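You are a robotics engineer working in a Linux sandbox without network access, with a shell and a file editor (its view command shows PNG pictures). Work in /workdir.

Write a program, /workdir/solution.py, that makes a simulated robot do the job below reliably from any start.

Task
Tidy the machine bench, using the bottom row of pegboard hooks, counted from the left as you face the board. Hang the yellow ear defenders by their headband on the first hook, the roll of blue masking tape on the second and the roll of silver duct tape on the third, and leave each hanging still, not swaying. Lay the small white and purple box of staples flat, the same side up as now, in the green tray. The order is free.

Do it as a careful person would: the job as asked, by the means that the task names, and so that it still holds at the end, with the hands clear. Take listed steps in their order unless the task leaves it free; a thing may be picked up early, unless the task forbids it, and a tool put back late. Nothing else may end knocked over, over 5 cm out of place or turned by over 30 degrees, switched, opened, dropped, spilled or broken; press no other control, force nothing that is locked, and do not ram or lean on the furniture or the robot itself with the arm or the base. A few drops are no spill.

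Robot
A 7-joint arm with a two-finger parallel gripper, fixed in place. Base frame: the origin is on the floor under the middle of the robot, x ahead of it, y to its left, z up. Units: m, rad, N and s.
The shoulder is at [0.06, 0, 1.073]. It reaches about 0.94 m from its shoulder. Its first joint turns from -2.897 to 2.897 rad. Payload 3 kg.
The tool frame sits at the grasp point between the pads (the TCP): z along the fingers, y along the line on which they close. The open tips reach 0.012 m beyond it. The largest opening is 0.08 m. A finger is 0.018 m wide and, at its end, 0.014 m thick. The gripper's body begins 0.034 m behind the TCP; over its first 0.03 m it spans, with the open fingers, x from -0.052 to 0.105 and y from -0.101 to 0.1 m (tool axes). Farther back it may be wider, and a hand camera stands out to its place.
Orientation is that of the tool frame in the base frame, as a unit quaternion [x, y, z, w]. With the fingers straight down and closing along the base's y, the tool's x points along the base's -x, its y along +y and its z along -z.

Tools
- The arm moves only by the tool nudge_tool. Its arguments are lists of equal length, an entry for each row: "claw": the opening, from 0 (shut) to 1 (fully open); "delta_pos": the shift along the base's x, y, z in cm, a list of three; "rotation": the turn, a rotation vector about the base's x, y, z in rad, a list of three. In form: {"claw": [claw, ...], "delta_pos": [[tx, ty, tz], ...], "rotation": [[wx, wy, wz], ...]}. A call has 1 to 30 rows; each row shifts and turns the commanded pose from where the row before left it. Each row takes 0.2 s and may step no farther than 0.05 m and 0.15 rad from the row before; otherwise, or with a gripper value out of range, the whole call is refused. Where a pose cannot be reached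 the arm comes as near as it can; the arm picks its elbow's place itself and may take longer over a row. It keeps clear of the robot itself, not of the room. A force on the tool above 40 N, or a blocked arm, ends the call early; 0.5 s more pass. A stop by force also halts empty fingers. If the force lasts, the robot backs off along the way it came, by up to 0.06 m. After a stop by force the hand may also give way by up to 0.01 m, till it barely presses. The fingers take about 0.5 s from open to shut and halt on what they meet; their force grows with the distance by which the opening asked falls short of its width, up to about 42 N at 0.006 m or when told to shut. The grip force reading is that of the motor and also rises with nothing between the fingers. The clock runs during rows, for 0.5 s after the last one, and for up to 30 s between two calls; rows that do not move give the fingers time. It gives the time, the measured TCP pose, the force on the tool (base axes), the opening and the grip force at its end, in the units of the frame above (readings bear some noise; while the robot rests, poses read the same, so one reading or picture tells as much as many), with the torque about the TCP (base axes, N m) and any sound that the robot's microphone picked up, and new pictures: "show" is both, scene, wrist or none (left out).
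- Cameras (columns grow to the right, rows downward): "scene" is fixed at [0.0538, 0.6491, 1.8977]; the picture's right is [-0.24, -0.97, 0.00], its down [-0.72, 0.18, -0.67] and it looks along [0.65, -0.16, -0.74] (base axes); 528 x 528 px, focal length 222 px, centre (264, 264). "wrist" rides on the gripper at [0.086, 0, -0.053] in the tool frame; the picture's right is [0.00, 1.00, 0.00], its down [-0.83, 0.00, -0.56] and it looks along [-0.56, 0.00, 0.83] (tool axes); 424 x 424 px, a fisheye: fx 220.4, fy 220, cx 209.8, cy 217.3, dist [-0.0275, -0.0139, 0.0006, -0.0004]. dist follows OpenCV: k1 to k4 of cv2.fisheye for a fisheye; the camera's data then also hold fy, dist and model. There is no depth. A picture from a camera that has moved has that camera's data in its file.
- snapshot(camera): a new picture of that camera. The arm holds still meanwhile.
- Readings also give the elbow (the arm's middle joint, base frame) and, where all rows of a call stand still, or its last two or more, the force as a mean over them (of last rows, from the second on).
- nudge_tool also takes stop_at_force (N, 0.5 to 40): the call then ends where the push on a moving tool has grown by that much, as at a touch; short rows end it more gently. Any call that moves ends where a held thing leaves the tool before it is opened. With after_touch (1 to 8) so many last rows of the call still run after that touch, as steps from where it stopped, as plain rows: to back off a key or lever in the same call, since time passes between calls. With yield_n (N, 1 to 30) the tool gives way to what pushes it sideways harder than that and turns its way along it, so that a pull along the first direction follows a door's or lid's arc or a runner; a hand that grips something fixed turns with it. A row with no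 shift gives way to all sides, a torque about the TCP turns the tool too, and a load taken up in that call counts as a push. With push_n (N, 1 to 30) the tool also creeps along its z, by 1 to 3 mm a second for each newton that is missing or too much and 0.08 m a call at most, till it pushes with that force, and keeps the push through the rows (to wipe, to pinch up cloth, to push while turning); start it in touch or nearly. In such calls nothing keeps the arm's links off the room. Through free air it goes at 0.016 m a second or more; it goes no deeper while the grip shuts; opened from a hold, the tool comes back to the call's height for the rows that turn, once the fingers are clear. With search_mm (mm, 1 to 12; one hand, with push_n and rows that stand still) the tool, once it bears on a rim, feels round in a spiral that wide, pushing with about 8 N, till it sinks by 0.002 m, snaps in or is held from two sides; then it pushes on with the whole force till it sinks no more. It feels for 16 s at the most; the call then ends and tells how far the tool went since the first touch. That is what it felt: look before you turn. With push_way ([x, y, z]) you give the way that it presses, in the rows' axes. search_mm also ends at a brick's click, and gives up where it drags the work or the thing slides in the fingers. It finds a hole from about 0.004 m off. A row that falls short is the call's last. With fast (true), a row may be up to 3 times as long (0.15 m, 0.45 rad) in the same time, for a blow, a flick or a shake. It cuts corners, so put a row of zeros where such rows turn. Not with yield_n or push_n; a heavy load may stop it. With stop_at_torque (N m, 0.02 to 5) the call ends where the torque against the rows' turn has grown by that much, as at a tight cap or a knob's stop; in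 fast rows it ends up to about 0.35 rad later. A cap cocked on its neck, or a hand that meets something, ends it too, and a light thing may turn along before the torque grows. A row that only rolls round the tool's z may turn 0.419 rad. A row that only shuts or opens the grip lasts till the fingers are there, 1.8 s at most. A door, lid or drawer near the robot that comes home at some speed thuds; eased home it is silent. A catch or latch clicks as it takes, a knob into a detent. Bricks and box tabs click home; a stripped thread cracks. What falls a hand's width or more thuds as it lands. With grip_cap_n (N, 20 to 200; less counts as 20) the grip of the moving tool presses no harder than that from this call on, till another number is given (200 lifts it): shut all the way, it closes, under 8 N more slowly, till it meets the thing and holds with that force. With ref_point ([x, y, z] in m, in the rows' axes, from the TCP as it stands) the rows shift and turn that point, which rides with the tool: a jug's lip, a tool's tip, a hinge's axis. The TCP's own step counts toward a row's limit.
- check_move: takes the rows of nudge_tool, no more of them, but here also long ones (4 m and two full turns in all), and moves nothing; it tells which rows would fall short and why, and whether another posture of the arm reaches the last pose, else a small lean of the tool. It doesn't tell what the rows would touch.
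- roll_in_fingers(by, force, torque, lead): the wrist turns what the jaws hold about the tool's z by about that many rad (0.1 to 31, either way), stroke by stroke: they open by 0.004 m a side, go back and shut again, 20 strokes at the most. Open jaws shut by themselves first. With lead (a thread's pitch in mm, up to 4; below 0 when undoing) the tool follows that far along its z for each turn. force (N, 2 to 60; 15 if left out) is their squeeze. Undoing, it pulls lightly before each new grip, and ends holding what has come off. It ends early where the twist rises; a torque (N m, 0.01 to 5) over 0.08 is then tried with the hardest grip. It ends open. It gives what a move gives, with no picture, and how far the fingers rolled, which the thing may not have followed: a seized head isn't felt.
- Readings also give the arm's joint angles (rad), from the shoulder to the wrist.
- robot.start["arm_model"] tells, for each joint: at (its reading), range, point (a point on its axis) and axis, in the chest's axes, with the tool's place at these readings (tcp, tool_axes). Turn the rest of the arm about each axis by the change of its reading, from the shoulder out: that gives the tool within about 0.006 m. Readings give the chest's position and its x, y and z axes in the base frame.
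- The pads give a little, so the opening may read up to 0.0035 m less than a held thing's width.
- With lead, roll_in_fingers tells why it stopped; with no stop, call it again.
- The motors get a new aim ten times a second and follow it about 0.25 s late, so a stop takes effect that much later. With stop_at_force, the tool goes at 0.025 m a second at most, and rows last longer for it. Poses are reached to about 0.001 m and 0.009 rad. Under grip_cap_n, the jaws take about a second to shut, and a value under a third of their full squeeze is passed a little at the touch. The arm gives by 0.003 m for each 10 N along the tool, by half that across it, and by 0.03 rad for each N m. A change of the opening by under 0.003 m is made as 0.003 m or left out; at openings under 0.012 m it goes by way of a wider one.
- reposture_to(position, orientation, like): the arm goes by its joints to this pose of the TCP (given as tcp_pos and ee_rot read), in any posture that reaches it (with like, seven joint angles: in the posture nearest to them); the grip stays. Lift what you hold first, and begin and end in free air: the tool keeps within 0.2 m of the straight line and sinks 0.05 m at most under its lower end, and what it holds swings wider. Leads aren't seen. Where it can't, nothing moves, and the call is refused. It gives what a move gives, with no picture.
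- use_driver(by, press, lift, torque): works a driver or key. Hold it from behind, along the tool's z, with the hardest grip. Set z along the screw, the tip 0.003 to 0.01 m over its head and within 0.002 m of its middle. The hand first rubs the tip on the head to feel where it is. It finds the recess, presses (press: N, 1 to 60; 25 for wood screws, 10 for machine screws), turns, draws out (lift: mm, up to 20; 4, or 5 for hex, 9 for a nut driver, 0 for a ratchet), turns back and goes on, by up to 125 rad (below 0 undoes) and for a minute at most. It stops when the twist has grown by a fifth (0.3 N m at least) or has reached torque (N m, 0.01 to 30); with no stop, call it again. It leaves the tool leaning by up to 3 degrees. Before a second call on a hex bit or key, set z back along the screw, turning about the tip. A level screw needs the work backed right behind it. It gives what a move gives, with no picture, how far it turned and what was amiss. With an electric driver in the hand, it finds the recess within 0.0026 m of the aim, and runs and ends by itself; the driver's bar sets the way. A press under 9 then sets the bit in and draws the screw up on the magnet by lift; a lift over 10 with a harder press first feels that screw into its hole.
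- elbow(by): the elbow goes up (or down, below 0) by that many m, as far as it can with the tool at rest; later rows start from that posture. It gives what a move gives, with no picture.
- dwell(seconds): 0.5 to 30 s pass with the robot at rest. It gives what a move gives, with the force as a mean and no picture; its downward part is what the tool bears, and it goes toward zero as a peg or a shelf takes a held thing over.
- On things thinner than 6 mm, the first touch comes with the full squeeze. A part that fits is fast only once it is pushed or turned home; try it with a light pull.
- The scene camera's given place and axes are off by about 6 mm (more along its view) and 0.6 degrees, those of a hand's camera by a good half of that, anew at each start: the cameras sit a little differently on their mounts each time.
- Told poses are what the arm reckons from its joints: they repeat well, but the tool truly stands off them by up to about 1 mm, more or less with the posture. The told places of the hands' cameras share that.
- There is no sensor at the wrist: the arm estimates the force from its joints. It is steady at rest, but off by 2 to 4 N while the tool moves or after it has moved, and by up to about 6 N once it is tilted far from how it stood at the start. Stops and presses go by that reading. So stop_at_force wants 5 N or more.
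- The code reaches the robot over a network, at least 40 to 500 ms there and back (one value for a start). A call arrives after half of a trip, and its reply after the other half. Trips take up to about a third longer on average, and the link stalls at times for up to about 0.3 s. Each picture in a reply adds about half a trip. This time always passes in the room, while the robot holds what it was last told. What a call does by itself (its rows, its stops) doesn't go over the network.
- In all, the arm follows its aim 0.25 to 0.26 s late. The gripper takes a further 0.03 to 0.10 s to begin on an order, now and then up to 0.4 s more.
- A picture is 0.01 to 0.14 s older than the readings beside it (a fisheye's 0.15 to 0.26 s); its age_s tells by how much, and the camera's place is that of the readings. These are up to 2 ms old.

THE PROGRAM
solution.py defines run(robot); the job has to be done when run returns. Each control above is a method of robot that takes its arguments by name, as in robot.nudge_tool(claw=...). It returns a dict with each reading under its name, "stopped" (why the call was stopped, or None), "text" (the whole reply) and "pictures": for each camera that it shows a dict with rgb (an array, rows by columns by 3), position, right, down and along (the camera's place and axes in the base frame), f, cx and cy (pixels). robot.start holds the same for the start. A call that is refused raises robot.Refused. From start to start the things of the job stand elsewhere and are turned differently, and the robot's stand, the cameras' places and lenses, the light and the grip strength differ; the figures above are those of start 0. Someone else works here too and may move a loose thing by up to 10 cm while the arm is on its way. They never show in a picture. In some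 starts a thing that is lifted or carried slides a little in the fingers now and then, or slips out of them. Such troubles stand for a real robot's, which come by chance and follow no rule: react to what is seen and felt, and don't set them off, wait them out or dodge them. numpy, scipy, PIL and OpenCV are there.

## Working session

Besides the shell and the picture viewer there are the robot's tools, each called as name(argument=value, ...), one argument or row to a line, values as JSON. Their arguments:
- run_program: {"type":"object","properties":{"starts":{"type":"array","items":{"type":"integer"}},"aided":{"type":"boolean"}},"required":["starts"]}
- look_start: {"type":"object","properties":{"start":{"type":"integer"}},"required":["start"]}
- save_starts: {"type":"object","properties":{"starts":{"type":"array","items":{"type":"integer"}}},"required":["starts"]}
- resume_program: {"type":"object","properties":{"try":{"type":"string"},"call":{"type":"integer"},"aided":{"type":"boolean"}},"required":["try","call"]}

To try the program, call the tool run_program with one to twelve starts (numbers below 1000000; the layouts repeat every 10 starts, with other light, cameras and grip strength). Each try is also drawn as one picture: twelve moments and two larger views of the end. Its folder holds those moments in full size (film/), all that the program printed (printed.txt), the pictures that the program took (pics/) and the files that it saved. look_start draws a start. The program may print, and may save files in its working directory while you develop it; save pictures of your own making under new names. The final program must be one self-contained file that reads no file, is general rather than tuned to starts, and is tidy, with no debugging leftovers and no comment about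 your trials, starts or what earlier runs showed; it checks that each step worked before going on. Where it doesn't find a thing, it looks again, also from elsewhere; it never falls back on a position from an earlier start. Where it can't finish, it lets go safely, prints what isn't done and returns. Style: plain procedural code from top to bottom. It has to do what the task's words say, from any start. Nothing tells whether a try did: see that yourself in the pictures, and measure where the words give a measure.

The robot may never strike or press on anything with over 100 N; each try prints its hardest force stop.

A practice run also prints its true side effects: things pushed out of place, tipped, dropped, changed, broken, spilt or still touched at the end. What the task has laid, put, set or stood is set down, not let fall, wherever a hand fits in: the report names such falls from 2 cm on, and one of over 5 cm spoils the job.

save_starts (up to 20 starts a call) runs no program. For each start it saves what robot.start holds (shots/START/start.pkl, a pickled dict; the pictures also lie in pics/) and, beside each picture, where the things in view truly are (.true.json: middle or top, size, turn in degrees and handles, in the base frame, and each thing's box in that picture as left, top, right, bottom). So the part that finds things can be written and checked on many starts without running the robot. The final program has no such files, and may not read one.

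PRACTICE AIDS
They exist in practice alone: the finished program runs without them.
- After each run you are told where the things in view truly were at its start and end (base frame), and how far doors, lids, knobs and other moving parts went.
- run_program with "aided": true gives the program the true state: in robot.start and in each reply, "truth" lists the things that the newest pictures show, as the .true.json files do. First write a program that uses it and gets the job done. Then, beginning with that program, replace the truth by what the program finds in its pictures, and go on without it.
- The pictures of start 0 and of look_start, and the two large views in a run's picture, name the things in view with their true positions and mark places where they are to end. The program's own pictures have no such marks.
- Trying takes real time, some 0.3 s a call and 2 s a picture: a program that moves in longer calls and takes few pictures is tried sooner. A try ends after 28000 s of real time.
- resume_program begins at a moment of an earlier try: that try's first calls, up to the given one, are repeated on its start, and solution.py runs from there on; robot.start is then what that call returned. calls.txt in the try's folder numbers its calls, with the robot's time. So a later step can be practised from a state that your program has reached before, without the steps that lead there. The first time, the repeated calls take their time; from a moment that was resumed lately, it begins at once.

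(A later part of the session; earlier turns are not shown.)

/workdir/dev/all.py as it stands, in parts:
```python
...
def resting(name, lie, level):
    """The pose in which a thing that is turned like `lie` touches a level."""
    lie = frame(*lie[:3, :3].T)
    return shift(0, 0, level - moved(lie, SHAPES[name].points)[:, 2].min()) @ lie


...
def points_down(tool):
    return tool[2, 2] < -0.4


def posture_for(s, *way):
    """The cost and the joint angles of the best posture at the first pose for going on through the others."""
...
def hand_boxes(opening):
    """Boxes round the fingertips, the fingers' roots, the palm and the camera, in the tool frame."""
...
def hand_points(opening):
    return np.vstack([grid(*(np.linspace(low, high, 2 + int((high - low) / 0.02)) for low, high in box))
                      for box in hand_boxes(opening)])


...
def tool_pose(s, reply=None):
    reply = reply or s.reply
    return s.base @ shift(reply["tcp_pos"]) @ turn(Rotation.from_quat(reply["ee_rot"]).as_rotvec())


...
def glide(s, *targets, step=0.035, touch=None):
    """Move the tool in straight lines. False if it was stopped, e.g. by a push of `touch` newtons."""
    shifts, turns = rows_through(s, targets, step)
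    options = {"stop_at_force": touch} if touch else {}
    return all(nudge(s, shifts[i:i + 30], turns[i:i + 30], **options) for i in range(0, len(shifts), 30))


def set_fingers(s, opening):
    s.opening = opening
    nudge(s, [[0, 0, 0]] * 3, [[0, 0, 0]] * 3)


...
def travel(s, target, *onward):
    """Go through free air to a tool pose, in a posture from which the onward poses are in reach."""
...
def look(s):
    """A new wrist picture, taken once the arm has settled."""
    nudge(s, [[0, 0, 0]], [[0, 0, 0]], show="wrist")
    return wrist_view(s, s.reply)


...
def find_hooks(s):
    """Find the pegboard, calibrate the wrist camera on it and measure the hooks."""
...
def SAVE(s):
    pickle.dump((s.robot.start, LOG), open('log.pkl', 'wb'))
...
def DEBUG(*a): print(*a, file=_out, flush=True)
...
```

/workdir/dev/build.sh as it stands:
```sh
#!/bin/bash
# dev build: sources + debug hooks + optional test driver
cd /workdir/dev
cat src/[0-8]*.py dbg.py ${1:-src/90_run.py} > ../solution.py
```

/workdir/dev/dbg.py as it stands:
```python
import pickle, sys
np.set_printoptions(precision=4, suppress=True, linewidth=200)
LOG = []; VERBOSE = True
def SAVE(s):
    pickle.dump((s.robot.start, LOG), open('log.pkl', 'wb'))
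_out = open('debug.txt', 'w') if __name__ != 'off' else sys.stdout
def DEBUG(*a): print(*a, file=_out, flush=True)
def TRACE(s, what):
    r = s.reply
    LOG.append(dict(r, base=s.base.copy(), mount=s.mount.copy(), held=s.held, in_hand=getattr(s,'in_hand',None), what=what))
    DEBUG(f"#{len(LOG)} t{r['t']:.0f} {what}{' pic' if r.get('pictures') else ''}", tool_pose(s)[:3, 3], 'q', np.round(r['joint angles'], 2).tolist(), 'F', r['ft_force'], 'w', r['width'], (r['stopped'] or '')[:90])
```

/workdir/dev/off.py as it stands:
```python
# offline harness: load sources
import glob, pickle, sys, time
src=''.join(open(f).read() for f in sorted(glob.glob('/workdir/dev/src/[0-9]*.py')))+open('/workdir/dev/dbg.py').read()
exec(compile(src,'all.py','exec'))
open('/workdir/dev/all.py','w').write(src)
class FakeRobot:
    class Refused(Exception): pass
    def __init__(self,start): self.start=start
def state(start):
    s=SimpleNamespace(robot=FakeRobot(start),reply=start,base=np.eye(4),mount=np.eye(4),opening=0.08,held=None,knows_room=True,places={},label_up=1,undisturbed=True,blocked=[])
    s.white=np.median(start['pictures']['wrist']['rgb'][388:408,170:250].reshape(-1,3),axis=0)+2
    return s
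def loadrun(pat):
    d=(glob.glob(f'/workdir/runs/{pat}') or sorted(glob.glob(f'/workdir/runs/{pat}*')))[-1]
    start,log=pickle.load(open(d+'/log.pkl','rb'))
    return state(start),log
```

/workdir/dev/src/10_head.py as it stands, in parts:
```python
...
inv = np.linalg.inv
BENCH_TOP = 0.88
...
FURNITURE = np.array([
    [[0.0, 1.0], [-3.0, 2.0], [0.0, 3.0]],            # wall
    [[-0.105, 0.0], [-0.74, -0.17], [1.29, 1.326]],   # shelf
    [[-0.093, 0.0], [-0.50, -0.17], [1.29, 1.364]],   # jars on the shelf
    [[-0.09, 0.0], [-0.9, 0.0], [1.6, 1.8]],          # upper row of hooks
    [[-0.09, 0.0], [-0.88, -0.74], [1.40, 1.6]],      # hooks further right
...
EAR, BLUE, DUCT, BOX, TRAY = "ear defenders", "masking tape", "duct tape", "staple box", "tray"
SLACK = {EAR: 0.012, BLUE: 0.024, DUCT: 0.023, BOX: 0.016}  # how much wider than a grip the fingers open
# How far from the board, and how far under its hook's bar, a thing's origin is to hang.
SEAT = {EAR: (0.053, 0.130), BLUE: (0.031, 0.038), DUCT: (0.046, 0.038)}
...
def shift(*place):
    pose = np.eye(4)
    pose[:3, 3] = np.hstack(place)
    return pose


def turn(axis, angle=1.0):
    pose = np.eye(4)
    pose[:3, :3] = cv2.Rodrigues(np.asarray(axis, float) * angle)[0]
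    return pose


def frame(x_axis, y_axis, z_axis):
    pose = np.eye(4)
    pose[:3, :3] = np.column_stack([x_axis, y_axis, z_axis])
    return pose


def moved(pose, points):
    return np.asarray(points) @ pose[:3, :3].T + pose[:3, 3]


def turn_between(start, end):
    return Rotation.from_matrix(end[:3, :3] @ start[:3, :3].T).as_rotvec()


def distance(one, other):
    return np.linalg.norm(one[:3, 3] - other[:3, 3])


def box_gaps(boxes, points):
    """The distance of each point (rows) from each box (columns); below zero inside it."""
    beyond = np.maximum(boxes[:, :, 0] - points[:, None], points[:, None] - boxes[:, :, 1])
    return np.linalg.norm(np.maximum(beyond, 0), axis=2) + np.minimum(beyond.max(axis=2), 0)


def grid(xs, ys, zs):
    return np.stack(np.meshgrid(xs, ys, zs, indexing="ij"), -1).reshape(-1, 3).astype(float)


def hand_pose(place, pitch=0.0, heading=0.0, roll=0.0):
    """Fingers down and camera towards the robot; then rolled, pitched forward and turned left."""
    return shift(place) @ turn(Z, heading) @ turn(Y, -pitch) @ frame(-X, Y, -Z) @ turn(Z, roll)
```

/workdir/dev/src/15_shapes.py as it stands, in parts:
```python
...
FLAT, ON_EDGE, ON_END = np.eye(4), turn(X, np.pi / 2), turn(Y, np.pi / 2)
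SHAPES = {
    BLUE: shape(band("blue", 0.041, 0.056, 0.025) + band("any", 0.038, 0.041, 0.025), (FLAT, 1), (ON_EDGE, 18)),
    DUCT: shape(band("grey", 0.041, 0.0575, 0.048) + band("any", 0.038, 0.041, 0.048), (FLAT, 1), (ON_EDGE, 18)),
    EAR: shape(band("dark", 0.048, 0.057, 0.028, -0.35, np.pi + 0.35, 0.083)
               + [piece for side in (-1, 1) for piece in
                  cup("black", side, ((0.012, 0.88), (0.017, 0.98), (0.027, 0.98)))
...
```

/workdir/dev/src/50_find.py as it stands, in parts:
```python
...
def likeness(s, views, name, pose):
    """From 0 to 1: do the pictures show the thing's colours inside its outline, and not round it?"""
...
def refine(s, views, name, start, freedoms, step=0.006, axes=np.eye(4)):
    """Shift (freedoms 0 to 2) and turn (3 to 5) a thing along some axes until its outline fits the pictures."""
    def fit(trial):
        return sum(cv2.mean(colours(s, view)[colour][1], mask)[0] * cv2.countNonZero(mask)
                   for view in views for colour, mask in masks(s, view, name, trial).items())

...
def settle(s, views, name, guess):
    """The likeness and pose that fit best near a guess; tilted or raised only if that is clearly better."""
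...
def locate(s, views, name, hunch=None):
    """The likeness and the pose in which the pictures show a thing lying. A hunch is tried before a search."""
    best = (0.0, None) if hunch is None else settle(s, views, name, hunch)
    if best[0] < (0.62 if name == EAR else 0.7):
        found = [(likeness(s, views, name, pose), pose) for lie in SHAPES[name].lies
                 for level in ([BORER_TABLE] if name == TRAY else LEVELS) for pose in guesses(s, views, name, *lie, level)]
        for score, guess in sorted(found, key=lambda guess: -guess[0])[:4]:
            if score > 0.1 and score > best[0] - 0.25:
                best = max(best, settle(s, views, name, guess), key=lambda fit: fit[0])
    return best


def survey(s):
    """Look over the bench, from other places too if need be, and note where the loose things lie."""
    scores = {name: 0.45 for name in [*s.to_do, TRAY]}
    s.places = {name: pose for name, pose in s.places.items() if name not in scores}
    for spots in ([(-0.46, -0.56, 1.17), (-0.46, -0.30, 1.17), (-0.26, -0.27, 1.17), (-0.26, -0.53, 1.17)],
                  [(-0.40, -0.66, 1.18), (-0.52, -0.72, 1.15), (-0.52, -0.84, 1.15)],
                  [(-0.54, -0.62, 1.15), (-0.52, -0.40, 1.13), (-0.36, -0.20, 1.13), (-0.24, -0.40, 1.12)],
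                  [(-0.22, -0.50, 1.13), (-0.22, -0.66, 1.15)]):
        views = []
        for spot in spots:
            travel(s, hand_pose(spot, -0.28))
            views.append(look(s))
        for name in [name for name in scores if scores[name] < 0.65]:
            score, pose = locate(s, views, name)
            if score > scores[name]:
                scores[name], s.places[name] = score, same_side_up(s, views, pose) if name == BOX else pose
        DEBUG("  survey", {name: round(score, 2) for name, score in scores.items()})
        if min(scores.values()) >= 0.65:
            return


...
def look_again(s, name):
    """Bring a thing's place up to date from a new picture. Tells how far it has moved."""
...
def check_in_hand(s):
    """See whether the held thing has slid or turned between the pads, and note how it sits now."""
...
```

```bash
cd /workdir/dev; python - <<'E'
def sub(f,a,b):
    t=open(f).read(); assert t.count(a)==1,(f,a,t.count(a)); open(f,'w').write(t.replace(a,b))
sub('src/10_head.py','# How far from the board, and','SURE = {EAR: 0.6, BLUE: 0.7, DUCT: 0.7, BOX: 0.72, TRAY: 0.7}  # a likeness that leaves no doubt\n# How far from the board, and')
f='src/50_find.py'
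sub(f,'''    if best[0] < (0.62 if name == EAR else 0.7):
''','''    if best[0] < SURE[name]:
        to_beat = best[0] + 0.05
''')
sub(f,'''            if score > 0.1 and score > best[0] - 0.25:
                best = max(best, settle(s, views, name, guess), key=lambda fit: fit[0])
''','''            fit = settle(s, views, name, guess) if score > max(0.1, best[0] - 0.25) else best
            best = fit if fit[0] > max(best[0], to_beat) else best
''')
sub(f,"if scores[name] < 0.65]:","if scores[name] < SURE[name]]:")
sub(f,"if min(scores.values()) >= 0.65:","if all(scores[name] >= SURE[name] for name in scores):")
E
cat > src/60_work.py <<'E'
# ---------------------------------------------------------------- taking a thing

DOWN = frame(Y, X, -Z)  # a tool that points along a thing's -z and closes along its x


def lies_right(name, pose):
    """Whether a thing lies well enough to be taken straight to its place."""
    return pose[2, 2] > 0.7 if name == BOX else abs(pose[2, 2]) > 0.6


def box_grip(along, height, tip):
    """Across the box's width, with the camera towards its x and tipped up."""
    return turn(Z, -np.pi / 2) @ shift(0, along, height) @ DOWN @ turn(Y, tip)


def carrying_grips(s, name):
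    """The ways to take a thing to its place: a cost, the tool's pose in the thing's frame, the width held."""
    if name == BOX:  # best with the camera tipped up, clear of the tray's rim
        return [((45 * along) ** 2 + 200 * (height - 0.005) + cost + 2 * (along > 0 >= tip),
                 turn(Z, spin) @ box_grip(along, height, tip), 0.039)
                for spin in (0, np.pi) for along in (0, -0.015, 0.015, -0.03, 0.03) for height in (0.005, 0.01)
                for tip, cost in ((0.17, 0), (0.33, 0.3), (0, 0.4), (0.5, 0.8), (-0.2, 1.5))]
    if name == EAR:  # by one cup, so that the headband stays free
        grips = [(roll, shift(0.038 * side, 0.02, 0.016) @ DOWN @ turn(Z, roll))
                 for side in (1, -1) for roll in (0, np.pi)]
        spins, width = [0], 0.05
    else:  # a roll, by its wall
        radius, height, width = (0.047, 0.004, 0.018) if name == BLUE else (0.0478, 0.014, 0.019)
        grips = [(0, shift(radius * side, 0, height) @ DOWN) for side in (1, -1)]
        spins = np.arange(24) * np.pi / 12
    grips = [(cost + 0.5 * way_onto_hook(s, name, inv(grip))[0], grip) for cost, grip in grips]
    return [(cost, turn(Z, spin) @ grip, width) for cost, grip in grips for spin in spins]


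def righting_grips(name, pose):
    """The ways to take a thing that has tumbled, so as to turn it; in the same form."""
    up = pose[2, :3]
    if name != BOX:  # across the top of the ring or headband
        up = up * [1, 1, 0] / np.hypot(*up[:2])
        place = 0.047 * up + (0.083 * Y if name == EAR else 0)
        return [(0, shift(place) @ frame(np.cross(up, Z), Z, -up) @ turn(Z, roll) @ turn(Y, tip),
                 np.ptp(SHAPES[name].points[:8, 2])) for roll in (0, np.pi) for tip in (0, 0.4)]
    grips = []
    for quarter in range(4):
        width, top = (0.024, 0.013) if quarter % 2 else (0.039, 0.007)
        for spin in (0, np.pi):
            face = turn(X, quarter * np.pi / 2) @ turn(Z, spin)
            for cost, along, tip in ((0, -0.03, 0.75), (1, -0.034, 0.55), (20, 0, 0.17), (21, -0.03, 0.17)):
                on_end = abs(up[0]) > 0.7
                grips.append((cost + 10 * (on_end and quarter > 0), face @ box_grip(along, top, tip), width))
    return [grip for grip in grips if points_down(pose @ grip[1])]


def crowding(s, tool, name, opening):
    """A cost for the open hand coming near the furniture and other things; endless if it would touch."""
    hand = moved(tool, hand_points(opening))
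    others = [moved(inv(tool) @ pose, SHAPES[other].points) for other, pose in s.places.items() if other != name]
    gaps = np.r_[[box_gaps(hand_boxes(opening), points).min() for points in others],
                 box_gaps(FURNITURE, hand).min(axis=0)]
    if gaps.min() < 0 or hand[:, 2].min() < BENCH_TOP + 0.001:
        return np.inf
    tried = sum(distance(tool, old) < 0.02 and np.linalg.norm(turn_between(tool, old)) < 0.4 for old in s.blocked)
    return np.sum(np.maximum(0.045 / (gaps + 0.003) - 1.2, 0)) + 4 * tried


def way_down(tool):
    """Tool poses that lead to one at the bench: from high up and clear of the shelf, by way of just over it."""
    return shift(min(0, -0.22 - tool[0, 3]), 0, 0.15) @ tool, tool @ shift(0, 0, -0.055), tool


def cheapest(s, options):
    """Of some (cost, tool pose, ...) at the bench, the best one, with the arm's posture counted in."""
    least, best = np.inf, None
    for option in sorted(options, key=lambda option: option[0]):
        cost, tool = option[:2]
        if cost >= least:
            break
        twist = np.linalg.norm(turn_between(tool_pose(s), tool))
        cost += posture_for(s, *way_down(tool))[0] + (0.3 if s.held else 0.1) * twist
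        least, best = (cost, option) if cost < least else (least, best)
    if best is None:
        raise RuntimeError("there is no room for the hand")
    DEBUG("  cheapest", round(least, 2), "tool x", best[1][:3, 0], "z", best[1][:3, 2], "at", best[1][:3, 3])
    return best[1:]


def choose_grip(s, name):
    """The grip, and its width, that has the most room round it and is in reach."""
    if name != BOX and s.places[name][2, 2] < 0:
        s.places[name] = s.places[name] @ turn(Y, np.pi)  # both sides are alike
    pose = s.places[name]
    grips = carrying_grips(s, name) if lies_right(name, pose) else righting_grips(name, pose)
    return cheapest(s, [(cost + crowding(s, pose @ grip, name, width + SLACK[name]), pose @ grip, grip, width)
                        for cost, grip, width in grips])[1:]


def pick(s, name):
    """Go to a thing, looking again on the way in case it has been moved, then grip and lift it."""
    for _ in range(5):
        grip, width = choose_grip(s, name)
        travel(s, *way_down(s.places[name] @ grip))
        set_fingers(s, width + SLACK[name])
        if look_again(s, name) > 0.012:
            continue
        high, low, _ = way_down(s.places[name] @ grip)
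        clear = glide(s, low, touch=8)
        if not clear or look_again(s, name) < 0.012:
            break
        glide(s, high, step=0.02)
        look_again(s, name)
    else:
        raise RuntimeError(f"the {name} was not seen twice in one place")
    high, low, tool = way_down(s.places[name] @ grip)
    clear = clear and glide(s, low, tool, touch=8)
    if clear:
        set_fingers(s, 0)
    if not clear or abs(s.reply["width"] - width) > 0.006:
        s.blocked.append(tool)
        set_fingers(s, width + SLACK[name])
        raise RuntimeError(f"could not take hold of the {name}")
    s.held, s.in_hand, s.taken_from = name, inv(grip), s.places.pop(name)
    if not glide(s, low, high, step=0.015):
        raise RuntimeError(f"the {name} could not be lifted")


def let_go(s, gap):
    """Open the fingers by a little more than what they hold."""
    s.held = None
    set_fingers(s, min(0.08, s.reply["width"] + gap))


# ---------------------------------------------------------------- hanging a thing up

def hanging_pose(s, name):
    out, under = SEAT[name]
    return shift(s.hooks[name] - out * X - under * Z) @ frame(-Y, Z, -X)


def way_onto_hook(s, name, in_hand):
    """A cost, and tool poses for a held thing: before its hook, in over the tip, just over and under its seat."""
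    best = (np.inf, None)
    side = np.arctan2(*inv(in_hand)[1::-1, 3])
    for spin in [0] if name == EAR else [-side, np.pi - side]:  # a roll is held at its left or its right
        seated = hanging_pose(s, name) @ turn(Z, spin) @ inv(in_hand)
        aside = 0.005 * np.sign(seated[1, 3] - s.hooks[name][1])  # keeps the inner finger from the hook
        way = (shift(SEAT[name][0] - 0.16, aside, 0.034) @ seated, shift(-0.003, aside, 0.034) @ seated,
               shift(0, 0, 0.012) @ seated, shift(0, 0, -0.012) @ seated)
        gap = box_gaps(FURNITURE, moved(way[-1], hand_points(0.04))).min()
        cost = posture_for(s, *way)[0] + 100 * max(0, 0.015 - gap) if gap > 0.003 else np.inf
        DEBUG("    hang", name, seated[1, 3].round(3), "camera", seated[2, 0].round(1), "gap", round(gap, 3), round(cost, 2))
        best = (cost, way) if cost < best[0] or best[1] is None else best
    return best


def hang(s, name):
    """Thread the held thing over its hook, lower it until the hook bears it, let go and draw back."""
    place = (tool_pose(s) @ s.in_hand)[:3, 3]
    above_middle = np.clip(place, (-0.42, -0.52, 1.28), (-0.33, -0.38, 1.28))
    if not glide(s, shift(above_middle - place) @ tool_pose(s), step=0.02):
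        raise RuntimeError(f"the {name} could not be lifted")
    for _ in range(4):
        way = way_onto_hook(s, name, s.in_hand)[1]
        travel(s, *way)
        check_in_hand(s)
        before, inside, over, under = way_onto_hook(s, name, s.in_hand)[1]
        if np.linalg.norm(turn_between(way[0], before)) > 1:
            continue
        if glide(s, before) and glide(s, inside, over, touch=8) and not glide(s, under, step=0.003, touch=5):
            break
        glide(s, inside, before, step=0.015)
    else:
        raise RuntimeError(f"could not get the {name} onto the hook")
    DEBUG("  seated", (tool_pose(s) @ s.in_hand)[:3, 3] - hanging_pose(s, name)[:3, 3])
    let_go(s, 0.014)
    glide(s, tool_pose(s) @ shift(0, 0, -0.05), step=0.008)
    glide(s, shift(-0.22 - tool_pose(s)[0, 3], 0, 0) @ tool_pose(s))
    wait_till_still(s, name)


def seen_on_hook(s, name, hunch):
    """The pose in which a new picture shows a thing on its hook, or None."""
    view = look(s)
    pose = refine(s, [view], name, hunch, range(6) if name == EAR else (0, 1, 2, 5), step=0.004)
    score = likeness(s, [view], name, pose)
    DEBUG("  hanging", name, round(score, 2), (pose - hanging_pose(s, name))[:3, 3], turn_between(hanging_pose(s, name), pose))
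    return pose if score > 0.4 and distance(pose, hanging_pose(s, name)) < 0.035 else None


def wait_till_still(s, name):
    """Watch a thing on its hook until it no longer sways."""
    for _ in range(8):
        seen = [hanging_pose(s, name)]
        for _ in range(3):
            seen.append(seen_on_hook(s, name, seen[-1]))
            if seen[-1] is None:
                raise RuntimeError(f"the {name} did not stay on the hook")
        if np.ptp([pose[1, 3] for pose in seen[1:]]) < 0.0008:
            return
        s.reply = s.robot.dwell(seconds=8)
    raise RuntimeError(f"the {name} does not come to rest")


# ---------------------------------------------------------------- setting a thing down

def set_down(s, tool, gap):
    """Lower the held thing until it is borne at about the given tool pose, let go and rise."""
    high, low, _ = way_down(tool)
    travel(s, high, low, tool)
    borne = (glide(s, low, shift(0, 0, 0.012) @ tool, touch=8)
             and not glide(s, shift(0, 0, -0.015) @ tool, step=0.003, touch=5))
    DEBUG("  set down", borne, tool_pose(s)[:3, 3] - tool[:3, 3])
    if borne:
        let_go(s, gap)
    else:
        s.blocked.append(tool)
    glide(s, tool_pose(s) @ shift(0, 0, -0.045), high, step=0.015)
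    return borne


def place_in_tray(s):
    """The tool pose for laying the box flat on the tray's floor that leaves the most room."""
    tools = [s.places[TRAY] @ shift(place) @ turn(Z, heading) @ inv(s.in_hand)
             for heading in (0, -0.3, 0.3, np.pi, np.pi - 0.3, np.pi + 0.3)
             for place in grid([0, -0.012, 0.012, -0.024, 0.024], [0, -0.018, 0.018], [-0.0195])]
    off_middle = [(inv(s.places[TRAY]) @ tool @ s.in_hand)[0, 3] for tool in tools]
    return cheapest(s, [(crowding(s, tool, BOX, 0.055) + (50 * off) ** 2, tool)
                        for tool, off in zip(tools, off_middle)])[0]


def lay_in_tray(s):
    for _ in range(5):
        travel(s, *way_down(place_in_tray(s)))
        check_in_hand(s)
        if look_again(s, TRAY) < 0.02:
            tool = place_in_tray(s)
            if set_down(s, tool, SLACK[BOX]):
                break
    else:
        raise RuntimeError("could not set the staple box down in the tray")
    s.places[BOX] = tool @ s.in_hand
    look_again(s, BOX)
    if not lies_in_tray(s):
        raise RuntimeError("the staple box does not lie flat in the tray")


def lies_in_tray(s):
    pose = inv(s.places[TRAY]) @ s.places[BOX]
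    return pose[2, 2] > 0.97 and np.all(np.abs(moved(pose, SHAPES[BOX].points)) < [0.105, 0.155, 0.045])


def lay_right(s):
    """Put a thing that had tumbled down in the bench's middle, as it should lie or a step nearer to that."""
    name = s.held
    if name == BOX:
        check_in_hand(s)
        lies = [(0, FLAT), (10, ON_END), (10, inv(ON_END))] + [(20, turn(X, k * np.pi / 2)) for k in (1, 2, 3)]
    else:  # leaning so far that it lies down flat when the fingers open
        lies = [(0, frame(-X, Y, -Z) @ turn(X, 0.7) @ turn(Z, roll) @ s.in_hand) for roll in (0, np.pi)]
    options = []
    for cost, lie in lies:
        for place in grid([-0.40, -0.33, -0.47], [-0.46, -0.38, -0.54], [0]):
            room = min([np.linalg.norm(moved(pose, SHAPES[other].points)[:, :2] - place[:2], axis=1).min()
                        for other, pose in s.places.items() if other != name] + [0.15])
            for heading in np.arange(8) * np.pi / 4:
                tool = shift(place) @ turn(Z, heading) @ resting(name, lie, BENCH_TOP) @ inv(s.in_hand)
                if points_down(tool) and room > 0.06:
                    options.append((cost + 40 * (0.15 - room) + crowding(s, tool, name, 0.07), tool))
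    if not set_down(s, cheapest(s, options)[0], 0.025):
        raise RuntimeError(f"could not set the {name} down")


E
cat > src/90_run.py <<'E'
# ---------------------------------------------------------------- the job

def put_away(s, name):
    """Take a thing to its place. One that has tumbled is laid right first."""
    for _ in range(5):
        if name not in s.places or TRAY not in s.places:
            survey(s)
        for needed in (name, TRAY) if name == BOX else (name,):
            if needed not in s.places:
                raise RuntimeError(f"the {needed} was not found")
        pick(s, name)
        if lies_right(name, s.taken_from):
            return lay_in_tray(s) if name == BOX else hang(s, name)
        lay_right(s)
    raise RuntimeError(f"the {name} could not be laid right")


def back_off(s):
    """After trouble: back away, and put down what is still held where it was taken from."""
    here = tool_pose(s) @ shift(0, 0, -0.05)
    glide(s, here, shift(min(0, -0.22 - here[0, 3]), 0, max(0, 1.06 - here[2, 3])) @ here, step=0.015)
    if s.held:
        high, low, tool = way_down(s.taken_from @ inv(s.in_hand))
        travel(s, high, low, tool)
        glide(s, low, shift(0, 0, -0.03) @ tool, step=0.005, touch=6)
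        let_go(s, 0.02)
        glide(s, low, high, step=0.015)


def check_hooks(s):
    """Look along the hooks: what hangs there is done, and what does not is still to do."""
    travel(s, hand_pose((-0.30, -0.32, 1.47), 1.0))
    for name in SEAT:
        hangs = seen_on_hook(s, name, hanging_pose(s, name)) is not None
        if hangs and name in s.to_do:
            wait_till_still(s, name)
            s.to_do.remove(name)
        elif not hangs and name not in s.to_do:
            s.to_do.append(name)


def run(robot):
    s = SimpleNamespace(robot=robot, reply=robot.start, base=np.eye(4), mount=np.eye(4), knows_room=False,
                        opening=0.08, held=None, places={}, blocked=[], undisturbed=True, label_up=1,
                        to_do=[EAR, DUCT, BLUE, BOX])
    s.white = np.median(robot.start["pictures"]["wrist"]["rgb"][388:408, 170:250].reshape(-1, 3), axis=0) + 2
    try:
        s.hooks = find_hooks(s)
    except (RuntimeError, robot.Refused) as trouble:
        print(f"Nothing is done: {trouble}.")
        return
    failures = dict.fromkeys(s.to_do, 0)
    while s.to_do and min(failures[name] for name in s.to_do) < 8:
        name = min(s.to_do, key=lambda name: failures[name] // 3)
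        try:
            if not s.undisturbed and not s.places:
                back_off(s)
                survey(s)
                if any(other not in s.places for other in s.to_do if other in SEAT):
                    check_hooks(s)
            if name in s.to_do:
                put_away(s, name)
                s.to_do.remove(name)
                DEBUG("DONE", name)
            if not s.to_do:
                check_hooks(s)
        except (RuntimeError, robot.Refused) as trouble:
            print(f"Trouble: {trouble}.")
            DEBUG("TROUBLE", trouble)
            failures[name] += 1
            s.undisturbed, s.places = False, {}
    if s.to_do:
        back_off(s)
    SAVE(s)
    print("Not done: " + ", ".join(s.to_do) + "." if s.to_do else "All is done.")
E
cat > t21.py <<'E'
from tr import *
for run in ['014_start6','014_start1','014_start4','013_start2']:
    s,log=loadrun(run); s.base=log[-1]['base']; s.mount=log[-1]['mount']; s.reply=log[-1]
    s.hooks={EAR:np.array([0,-0.075,1.503]),BLUE:np.array([0,-0.329,1.503]),DUCT:np.array([0,-0.5576,1.503])}
    print(run)
    for name in (BLUE,DUCT):
        for side in (1,-1):
            cost,way=way_onto_hook(s,name,inv(turn(Z,0.5)@shift(0.047*side,0,0.004 if name==BLUE else 0.014)@DOWN))
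            print('  ->',name,side,round(cost,2),posture_for(s,*way)[1],posture_for(s,way[-1])[1])
E
python t21.py
```

```text
014_start6
    hang masking tape -0.376 camera 1.0 gap 0.023 0.36
    hang masking tape -0.282 camera -1.0 gap -0.016 inf
  -> masking tape 1 0.36 [ 0.7599 -0.0139 -0.0306  1.6098 -1.1505 -0.0603 -1.9923] [ 1.1279  0.4371 -0.375   1.2716  0.0074 -0.1107 -2.9935]
    hang masking tape -0.376 camera -1.0 gap -0.016 inf
    hang masking tape -0.282 camera 1.0 gap 0.023 0.44
  -> masking tape -1 0.44 [ 0.985   0.0163 -0.0465  1.5241 -1.376   0.1574 -1.7673] [ 0.9848  0.4728 -0.1218  1.0576 -1.085   0.1041 -2.0034]
    hang duct tape -0.605 camera 1.0 gap 0.035 1.57
    hang duct tape -0.511 camera -1.0 gap 0.007 1.67
  -> duct tape 1 1.57 [-0.911   0.444   1.6546  1.6826 -0.4493 -0.0652 -3.1357] [-0.1229  0.5421  0.9659  1.3167 -0.1873 -0.0707 -3.3932]
    hang duct tape -0.605 camera -1.0 gap 0.022 1.25
    hang duct tape -0.511 camera 1.0 gap 0.038 1.37
  -> duct tape -1 1.25 [ 0.5566 -0.0065  0.0375  1.5455  1.4054  0.1926 -1.4024] [-0.0881  0.5156  0.9434  1.3211  0.0561 -0.073  -0.4667]
014_start1
    hang masking tape -0.376 camera 1.0 gap 0.023 1.58
    hang masking tape -0.282 camera -1.0 gap -0.016 inf
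  -> masking tape 1 1.58 [-0.6674  0.0964  0.7124  1.6128  0.366  -0.1252 -3.5677] [-0.1531  0.5733  0.18    1.0348 -0.0604 -0.0297 -3.1784]
    hang masking tape -0.376 camera -1.0 gap -0.016 inf
    hang masking tape -0.282 camera 1.0 gap 0.023 0.36
  -> masking tape -1 0.36 [ 0.0696  0.0922 -0.0985  1.4957 -1.0521 -0.0336 -2.0805] [ 0.1986  0.5828 -0.2384  1.0174 -0.1407 -0.0167 -2.8704]
    hang duct tape -0.605 camera 1.0 gap 0.035 inf
    hang duct tape -0.511 camera -1.0 gap 0.007 1.86
  -> duct tape 1 1.86 [-0.2269  0.0948  0.0755  1.4374  1.3146  0.1574 -1.3186] [-0.2388  0.5233  0.1525  0.9923  1.0015  0.1267 -1.0741]
    hang duct tape -0.605 camera -1.0 gap 0.022 inf
    hang duct tape -0.511 camera 1.0 gap 0.038 1.85
  -> duct tape -1 1.85 [-1.4289  0.3582  1.4425  1.5889  0.0712 -0.0674 -3.5677] [-0.6665  0.6135  0.7658  1.1005  0.0159  0.001  -3.5678]
014_start4
    hang masking tape -0.376 camera 1.0 gap 0.023 0.42
    hang masking tape -0.282 camera -1.0 gap -0.016 inf
  -> masking tape 1 0.42 [ 0.0755 -0.0562 -0.0167  1.6145 -1.358   0.0602 -1.7848] [ 0.6517  0.4438 -0.7184  1.3271 -0.1574 -0.106  -2.6983]
    hang masking tape -0.376 camera -1.0 gap -0.016 inf
    hang masking tape -0.282 camera 1.0 gap 0.023 0.45
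  -> masking tape -1 0.45 [ 0.3228  0.0068 -0.0423  1.5236 -1.4309  0.2834 -1.716 ] [ 0.288   0.4491 -0.1109  1.0652 -1.2262  0.1997 -1.8727]
    hang duct tape -0.605 camera 1.0 gap 0.035 1.54
    hang duct tape -0.511 camera -1.0 gap 0.007 1.12
  -> duct tape 1 1.12 [ 0.2274 -0.122  -0.206   1.8618  0.1372 -0.1735 -0.16  ] [-0.1744  0.2547  0.1497  1.5119 -0.1503 -0.1941  0.1101]
    hang duct tape -0.605 camera -1.0 gap 0.022 1.18
    hang duct tape -0.511 camera 1.0 gap 0.038 0.57
  -> duct tape -1 0.57 [ 0.227  -0.1221 -0.2074  1.8622  0.127  -0.1736 -3.2917] [-0.1746  0.2543  0.1577  1.5135 -0.1105 -0.1943 -3.0725]
013_start2
    hang masking tape -0.376 camera 1.0 gap 0.023 0.41
    hang masking tape -0.282 camera -1.0 gap -0.016 inf
  -> masking tape 1 0.41 [ 0.8669 -0.0037 -0.0386  1.5634 -1.3053  0.0435 -1.8366] [ 1.2899  0.4842 -0.5735  1.223  -0.2163 -0.0738 -2.6705]
    hang masking tape -0.376 camera -1.0 gap -0.016 inf
    hang masking tape -0.282 camera 1.0 gap 0.023 0.45
  -> masking tape -1 0.45 [ 1.0986  0.0553 -0.0585  1.4708 -1.3958  0.2578 -1.7483] [ 1.0626  0.524  -0.1231  0.9729 -1.0963  0.1904 -1.9904]
    hang duct tape -0.605 camera 1.0 gap 0.035 1.51
    hang duct tape -0.511 camera -1.0 gap 0.007 1.11
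  -> duct tape 1 1.11 [ 0.9424 -0.0521 -0.0582  1.718   0.8082 -0.1367 -0.8065] [ 0.5722  0.3205  0.2004  1.4223 -0.1406 -0.1662  0.0759]
    hang duct tape -0.605 camera -1.0 gap 0.022 1.14
    hang duct tape -0.511 camera 1.0 gap 0.038 1.54
  -> duct tape -1 1.14 [ 0.6742 -0.0296  0.0274  1.5824  1.3596  0.0865 -1.3581] [ 0.031   0.4433  0.7885  1.3714 -0.1349 -0.1194 -0.1752]
```

```bash
cd /workdir/dev; python - <<'E'
def sub(f,a,b):
    t=open(f).read(); assert t.count(a)==1,(f,a,t.count(a)); open(f,'w').write(t.replace(a,b))
f='src/60_work.py'
t=open(f).read(); i=t.index('def way_onto_hook'); j=t.index('def hang(')
open(f,'w').write(t[:i]+'''def way_onto_hook(s, name, in_hand, spin):
    """Tool poses for a held thing: before its hook, in over the tip, and just over and under its seat."""
    seated = hanging_pose(s, name) @ turn(Z, spin) @ inv(in_hand)
    aside = 0.005 * np.sign(seated[1, 3] - s.hooks[name][1])  # keeps the inner finger from the hook
    return (shift(SEAT[name][0] - 0.16, aside, 0.034) @ seated, shift(-0.003, aside, 0.034) @ seated,
            shift(0, 0, 0.012) @ seated, shift(0, 0, -0.012) @ seated)


def best_spin(s, name, in_hand):
    """The cost of hanging a thing so held, and its turn about the hook: a roll is held at its left or right."""
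    side = np.arctan2(*inv(in_hand)[1::-1, 3])
    best = (np.inf, 0)
    for off in [0] if name == EAR else [0, 0.3, -0.3]:
        for spin in [0] if name == EAR else [off - side, off - side + np.pi]:
            way = way_onto_hook(s, name, in_hand, spin)
            if best[0] > 0.7 and box_gaps(FURNITURE, moved(way[-1], hand_points(0.04))).min() > 0.012:
                best = min(best, (posture_for(s, *way)[0] + abs(off), spin))
    return best


'''+t[j:])
sub(f,"0.5 * way_onto_hook(s, name, inv(grip))[0]","0.5 * best_spin(s, name, inv(grip))[0]")
sub(f,'''    for _ in range(4):
        way = way_onto_hook(s, name, s.in_hand)[1]
        travel(s, *way)
        check_in_hand(s)
        before, inside, over, under = way_onto_hook(s, name, s.in_hand)[1]
        if np.linalg.norm(turn_between(way[0], before)) > 1:
            continue
''','''    _, spin = best_spin(s, name, s.in_hand)
    for _ in range(4):
        travel(s, *way_onto_hook(s, name, s.in_hand, spin))
        check_in_hand(s)
        before, inside, over, under = way_onto_hook(s, name, s.in_hand, spin)
''')
E
cat > t21.py <<'E'
from tr import *
for run in ['014_start6','014_start1','014_start4','013_start2']:
    s,log=loadrun(run); s.base=log[-1]['base']; s.mount=log[-1]['mount']; s.reply=log[-1]
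    s.hooks={EAR:np.array([0,-0.075,1.503]),BLUE:np.array([0,-0.329,1.503]),DUCT:np.array([0,-0.5576,1.503])}
    print(run)
    for name in (EAR,BLUE,DUCT):
        for side in (1,-1):
            ih=inv(turn(Z,0.5)@shift(0.047*side,0,0.004 if name==BLUE else 0.014)@DOWN) if name!=EAR else inv(shift(0.038 * side, 0.02, 0.016) @ DOWN)
            t0=time.time(); cost,spin=best_spin(s,name,ih); way=way_onto_hook(s,name,ih,spin)
            print('  ->',name,side,round(cost,2),way[-1][:3,3].round(3),way[-1][:3,0].round(1),np.round(posture_for(s,*way)[1] if cost<9 else 0,2),round(time.time()-t0,1),box_gaps(FURNITURE, moved(way[-1], hand_points(0.04))).min().round(3))
E
python t21.py; ./build.sh; python -m pyflakes ../solution.py 2>&1 | head
```

```text
014_start6
  -> ear defenders 1 inf [-0.069 -0.113  1.381] [0. 0. 1.] 0 0.0 0.01
  -> ear defenders -1 0.53 [-0.069 -0.037  1.381] [0. 0. 1.] [ 1.49  0.28 -0.12  1.31 -1.57  0.59 -1.54] 1.6 0.034
  -> masking tape 1 0.36 [-0.035 -0.376  1.453] [0. 0. 1.] [ 0.76 -0.01 -0.03  1.61 -1.15 -0.06 -1.99] 1.7 0.023
  -> masking tape -1 0.44 [-0.035 -0.282  1.453] [ 0. -0.  1.] [ 0.99  0.02 -0.05  1.52 -1.38  0.16 -1.77] 1.7 0.023
  -> duct tape 1 1.53 [-0.06  -0.603  1.467] [0.  0.3 1. ] [ 0.56 -0.    0.04  1.52  1.32  0.2   1.53] 3.1 0.026
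  -> duct tape -1 1.25 [-0.06  -0.605  1.453] [ 0.  0. -1.] [ 0.56 -0.01  0.04  1.55  1.41  0.19 -1.4 ] 5.9 0.022
014_start1
  -> ear defenders 1 inf [-0.069 -0.113  1.381] [0. 0. 1.] 0 0.0 0.01
  -> ear defenders -1 0.54 [-0.069 -0.037  1.381] [0. 0. 1.] [ 0.52  0.21 -0.1   1.39 -1.63  0.42 -1.49] 1.6 0.034
  -> masking tape 1 1.58 [-0.035 -0.376  1.453] [0. 0. 1.] [-0.67  0.1   0.71  1.61  0.37 -0.13 -3.57] 2.6 0.023
  -> masking tape -1 0.36 [-0.035 -0.282  1.453] [ 0. -0.  1.] [ 0.07  0.09 -0.1   1.5  -1.05 -0.03 -2.08] 1.9 0.023
  -> duct tape 1 2.19 [-0.06  -0.603  1.439] [ 0.  -0.3  1. ] [-1.43  0.53  1.44  1.47  0.2   0.03 -3.57] 1.4 0.034
  -> duct tape -1 1.65 [-0.06  -0.513  1.439] [0.  0.3 1. ] [-0.23  0.09  0.07  1.46  1.41  0.16  1.42] 3.3 0.019
014_start4
  -> ear defenders 1 inf [-0.069 -0.113  1.381] [0. 0. 1.] 0 0.0 0.01
  -> ear defenders -1 inf [-0.069 -0.037  1.381] [0. 0. 1.] 0 0.3 0.034
  -> masking tape 1 0.42 [-0.035 -0.376  1.453] [0. 0. 1.] [ 0.08 -0.06 -0.02  1.61 -1.36  0.06 -1.78] 0.7 0.023
  -> masking tape -1 0.45 [-0.035 -0.282  1.453] [ 0. -0.  1.] [ 0.32  0.01 -0.04  1.52 -1.43  0.28 -1.72] 0.7 0.023
  -> duct tape 1 1.49 [-0.06  -0.603  1.439] [ 0.  -0.3  1. ] [-1.95  0.3   1.86  1.82 -0.51 -0.16 -2.63] 2.1 0.034
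  -> duct tape -1 0.57 [-0.06  -0.511  1.453] [ 0. -0.  1.] [ 0.23 -0.12 -0.21  1.86  0.13 -0.17 -3.29] 1.3 0.038
013_start2
  -> ear defenders 1 inf [-0.069 -0.113  1.381] [0. 0. 1.] 0 0.0 0.01
  -> ear defenders -1 inf [-0.069 -0.037  1.381] [0. 0. 1.] 0 0.2 0.034
  -> masking tape 1 0.41 [-0.035 -0.376  1.453] [0. 0. 1.] [ 0.87 -0.   -0.04  1.56 -1.31  0.04 -1.84] 0.9 0.023
  -> masking tape -1 0.45 [-0.035 -0.282  1.453] [ 0. -0.  1.] [ 1.1   0.06 -0.06  1.47 -1.4   0.26 -1.75] 0.7 0.023
  -> duct tape 1 1.51 [-0.06  -0.605  1.453] [0. 0. 1.] [-0.95  0.34  1.67  1.71 -0.6  -0.1  -2.88] 1.6 0.035
  -> duct tape -1 1.14 [-0.06  -0.605  1.453] [ 0.  0. -1.] [ 0.67 -0.03  0.03  1.58  1.36  0.09 -1.36] 3.0 0.022
python3.13: No module named pyflakes
```

```bash
cd /workdir/dev; python - <<'E'
def sub(f,a,b):
    t=open(f).read(); assert t.count(a)==1,(f,a,t.count(a)); open(f,'w').write(t.replace(a,b))
sub('src/60_work.py','''            if best[0] > 0.7 and box_gaps(FURNITURE, moved(way[-1], hand_points(0.04))).min() > 0.012:
                best = min(best, (posture_for(s, *way)[0] + abs(off), spin))
''','''            gap = box_gaps(FURNITURE, moved(way[-1], hand_points(0.04))).min()
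            if best[0] > 0.7 and gap > 0.003:
                best = min(best, (posture_for(s, *way)[0] + abs(off) + 150 * max(0, 0.015 - gap), spin))
''')
E
cat > summ.sh <<'E'
#!/bin/bash
# short digest of runs matching a pattern
for d in /workdir/runs/$1; do echo "== $(basename $d) refused $(grep -c refused $d/debug.txt) routes $(grep -E '^  route' $d/debug.txt | awk '{printf $2}') neg $(grep -E '^  route.*gap -' $d/debug.txt | awk '{printf $4" "}')"; grep -E "$2" $d/debug.txt | cut -c1-${3:-150}; done
E
chmod +x summ.sh; ./build.sh
```

```text
(no output)
```

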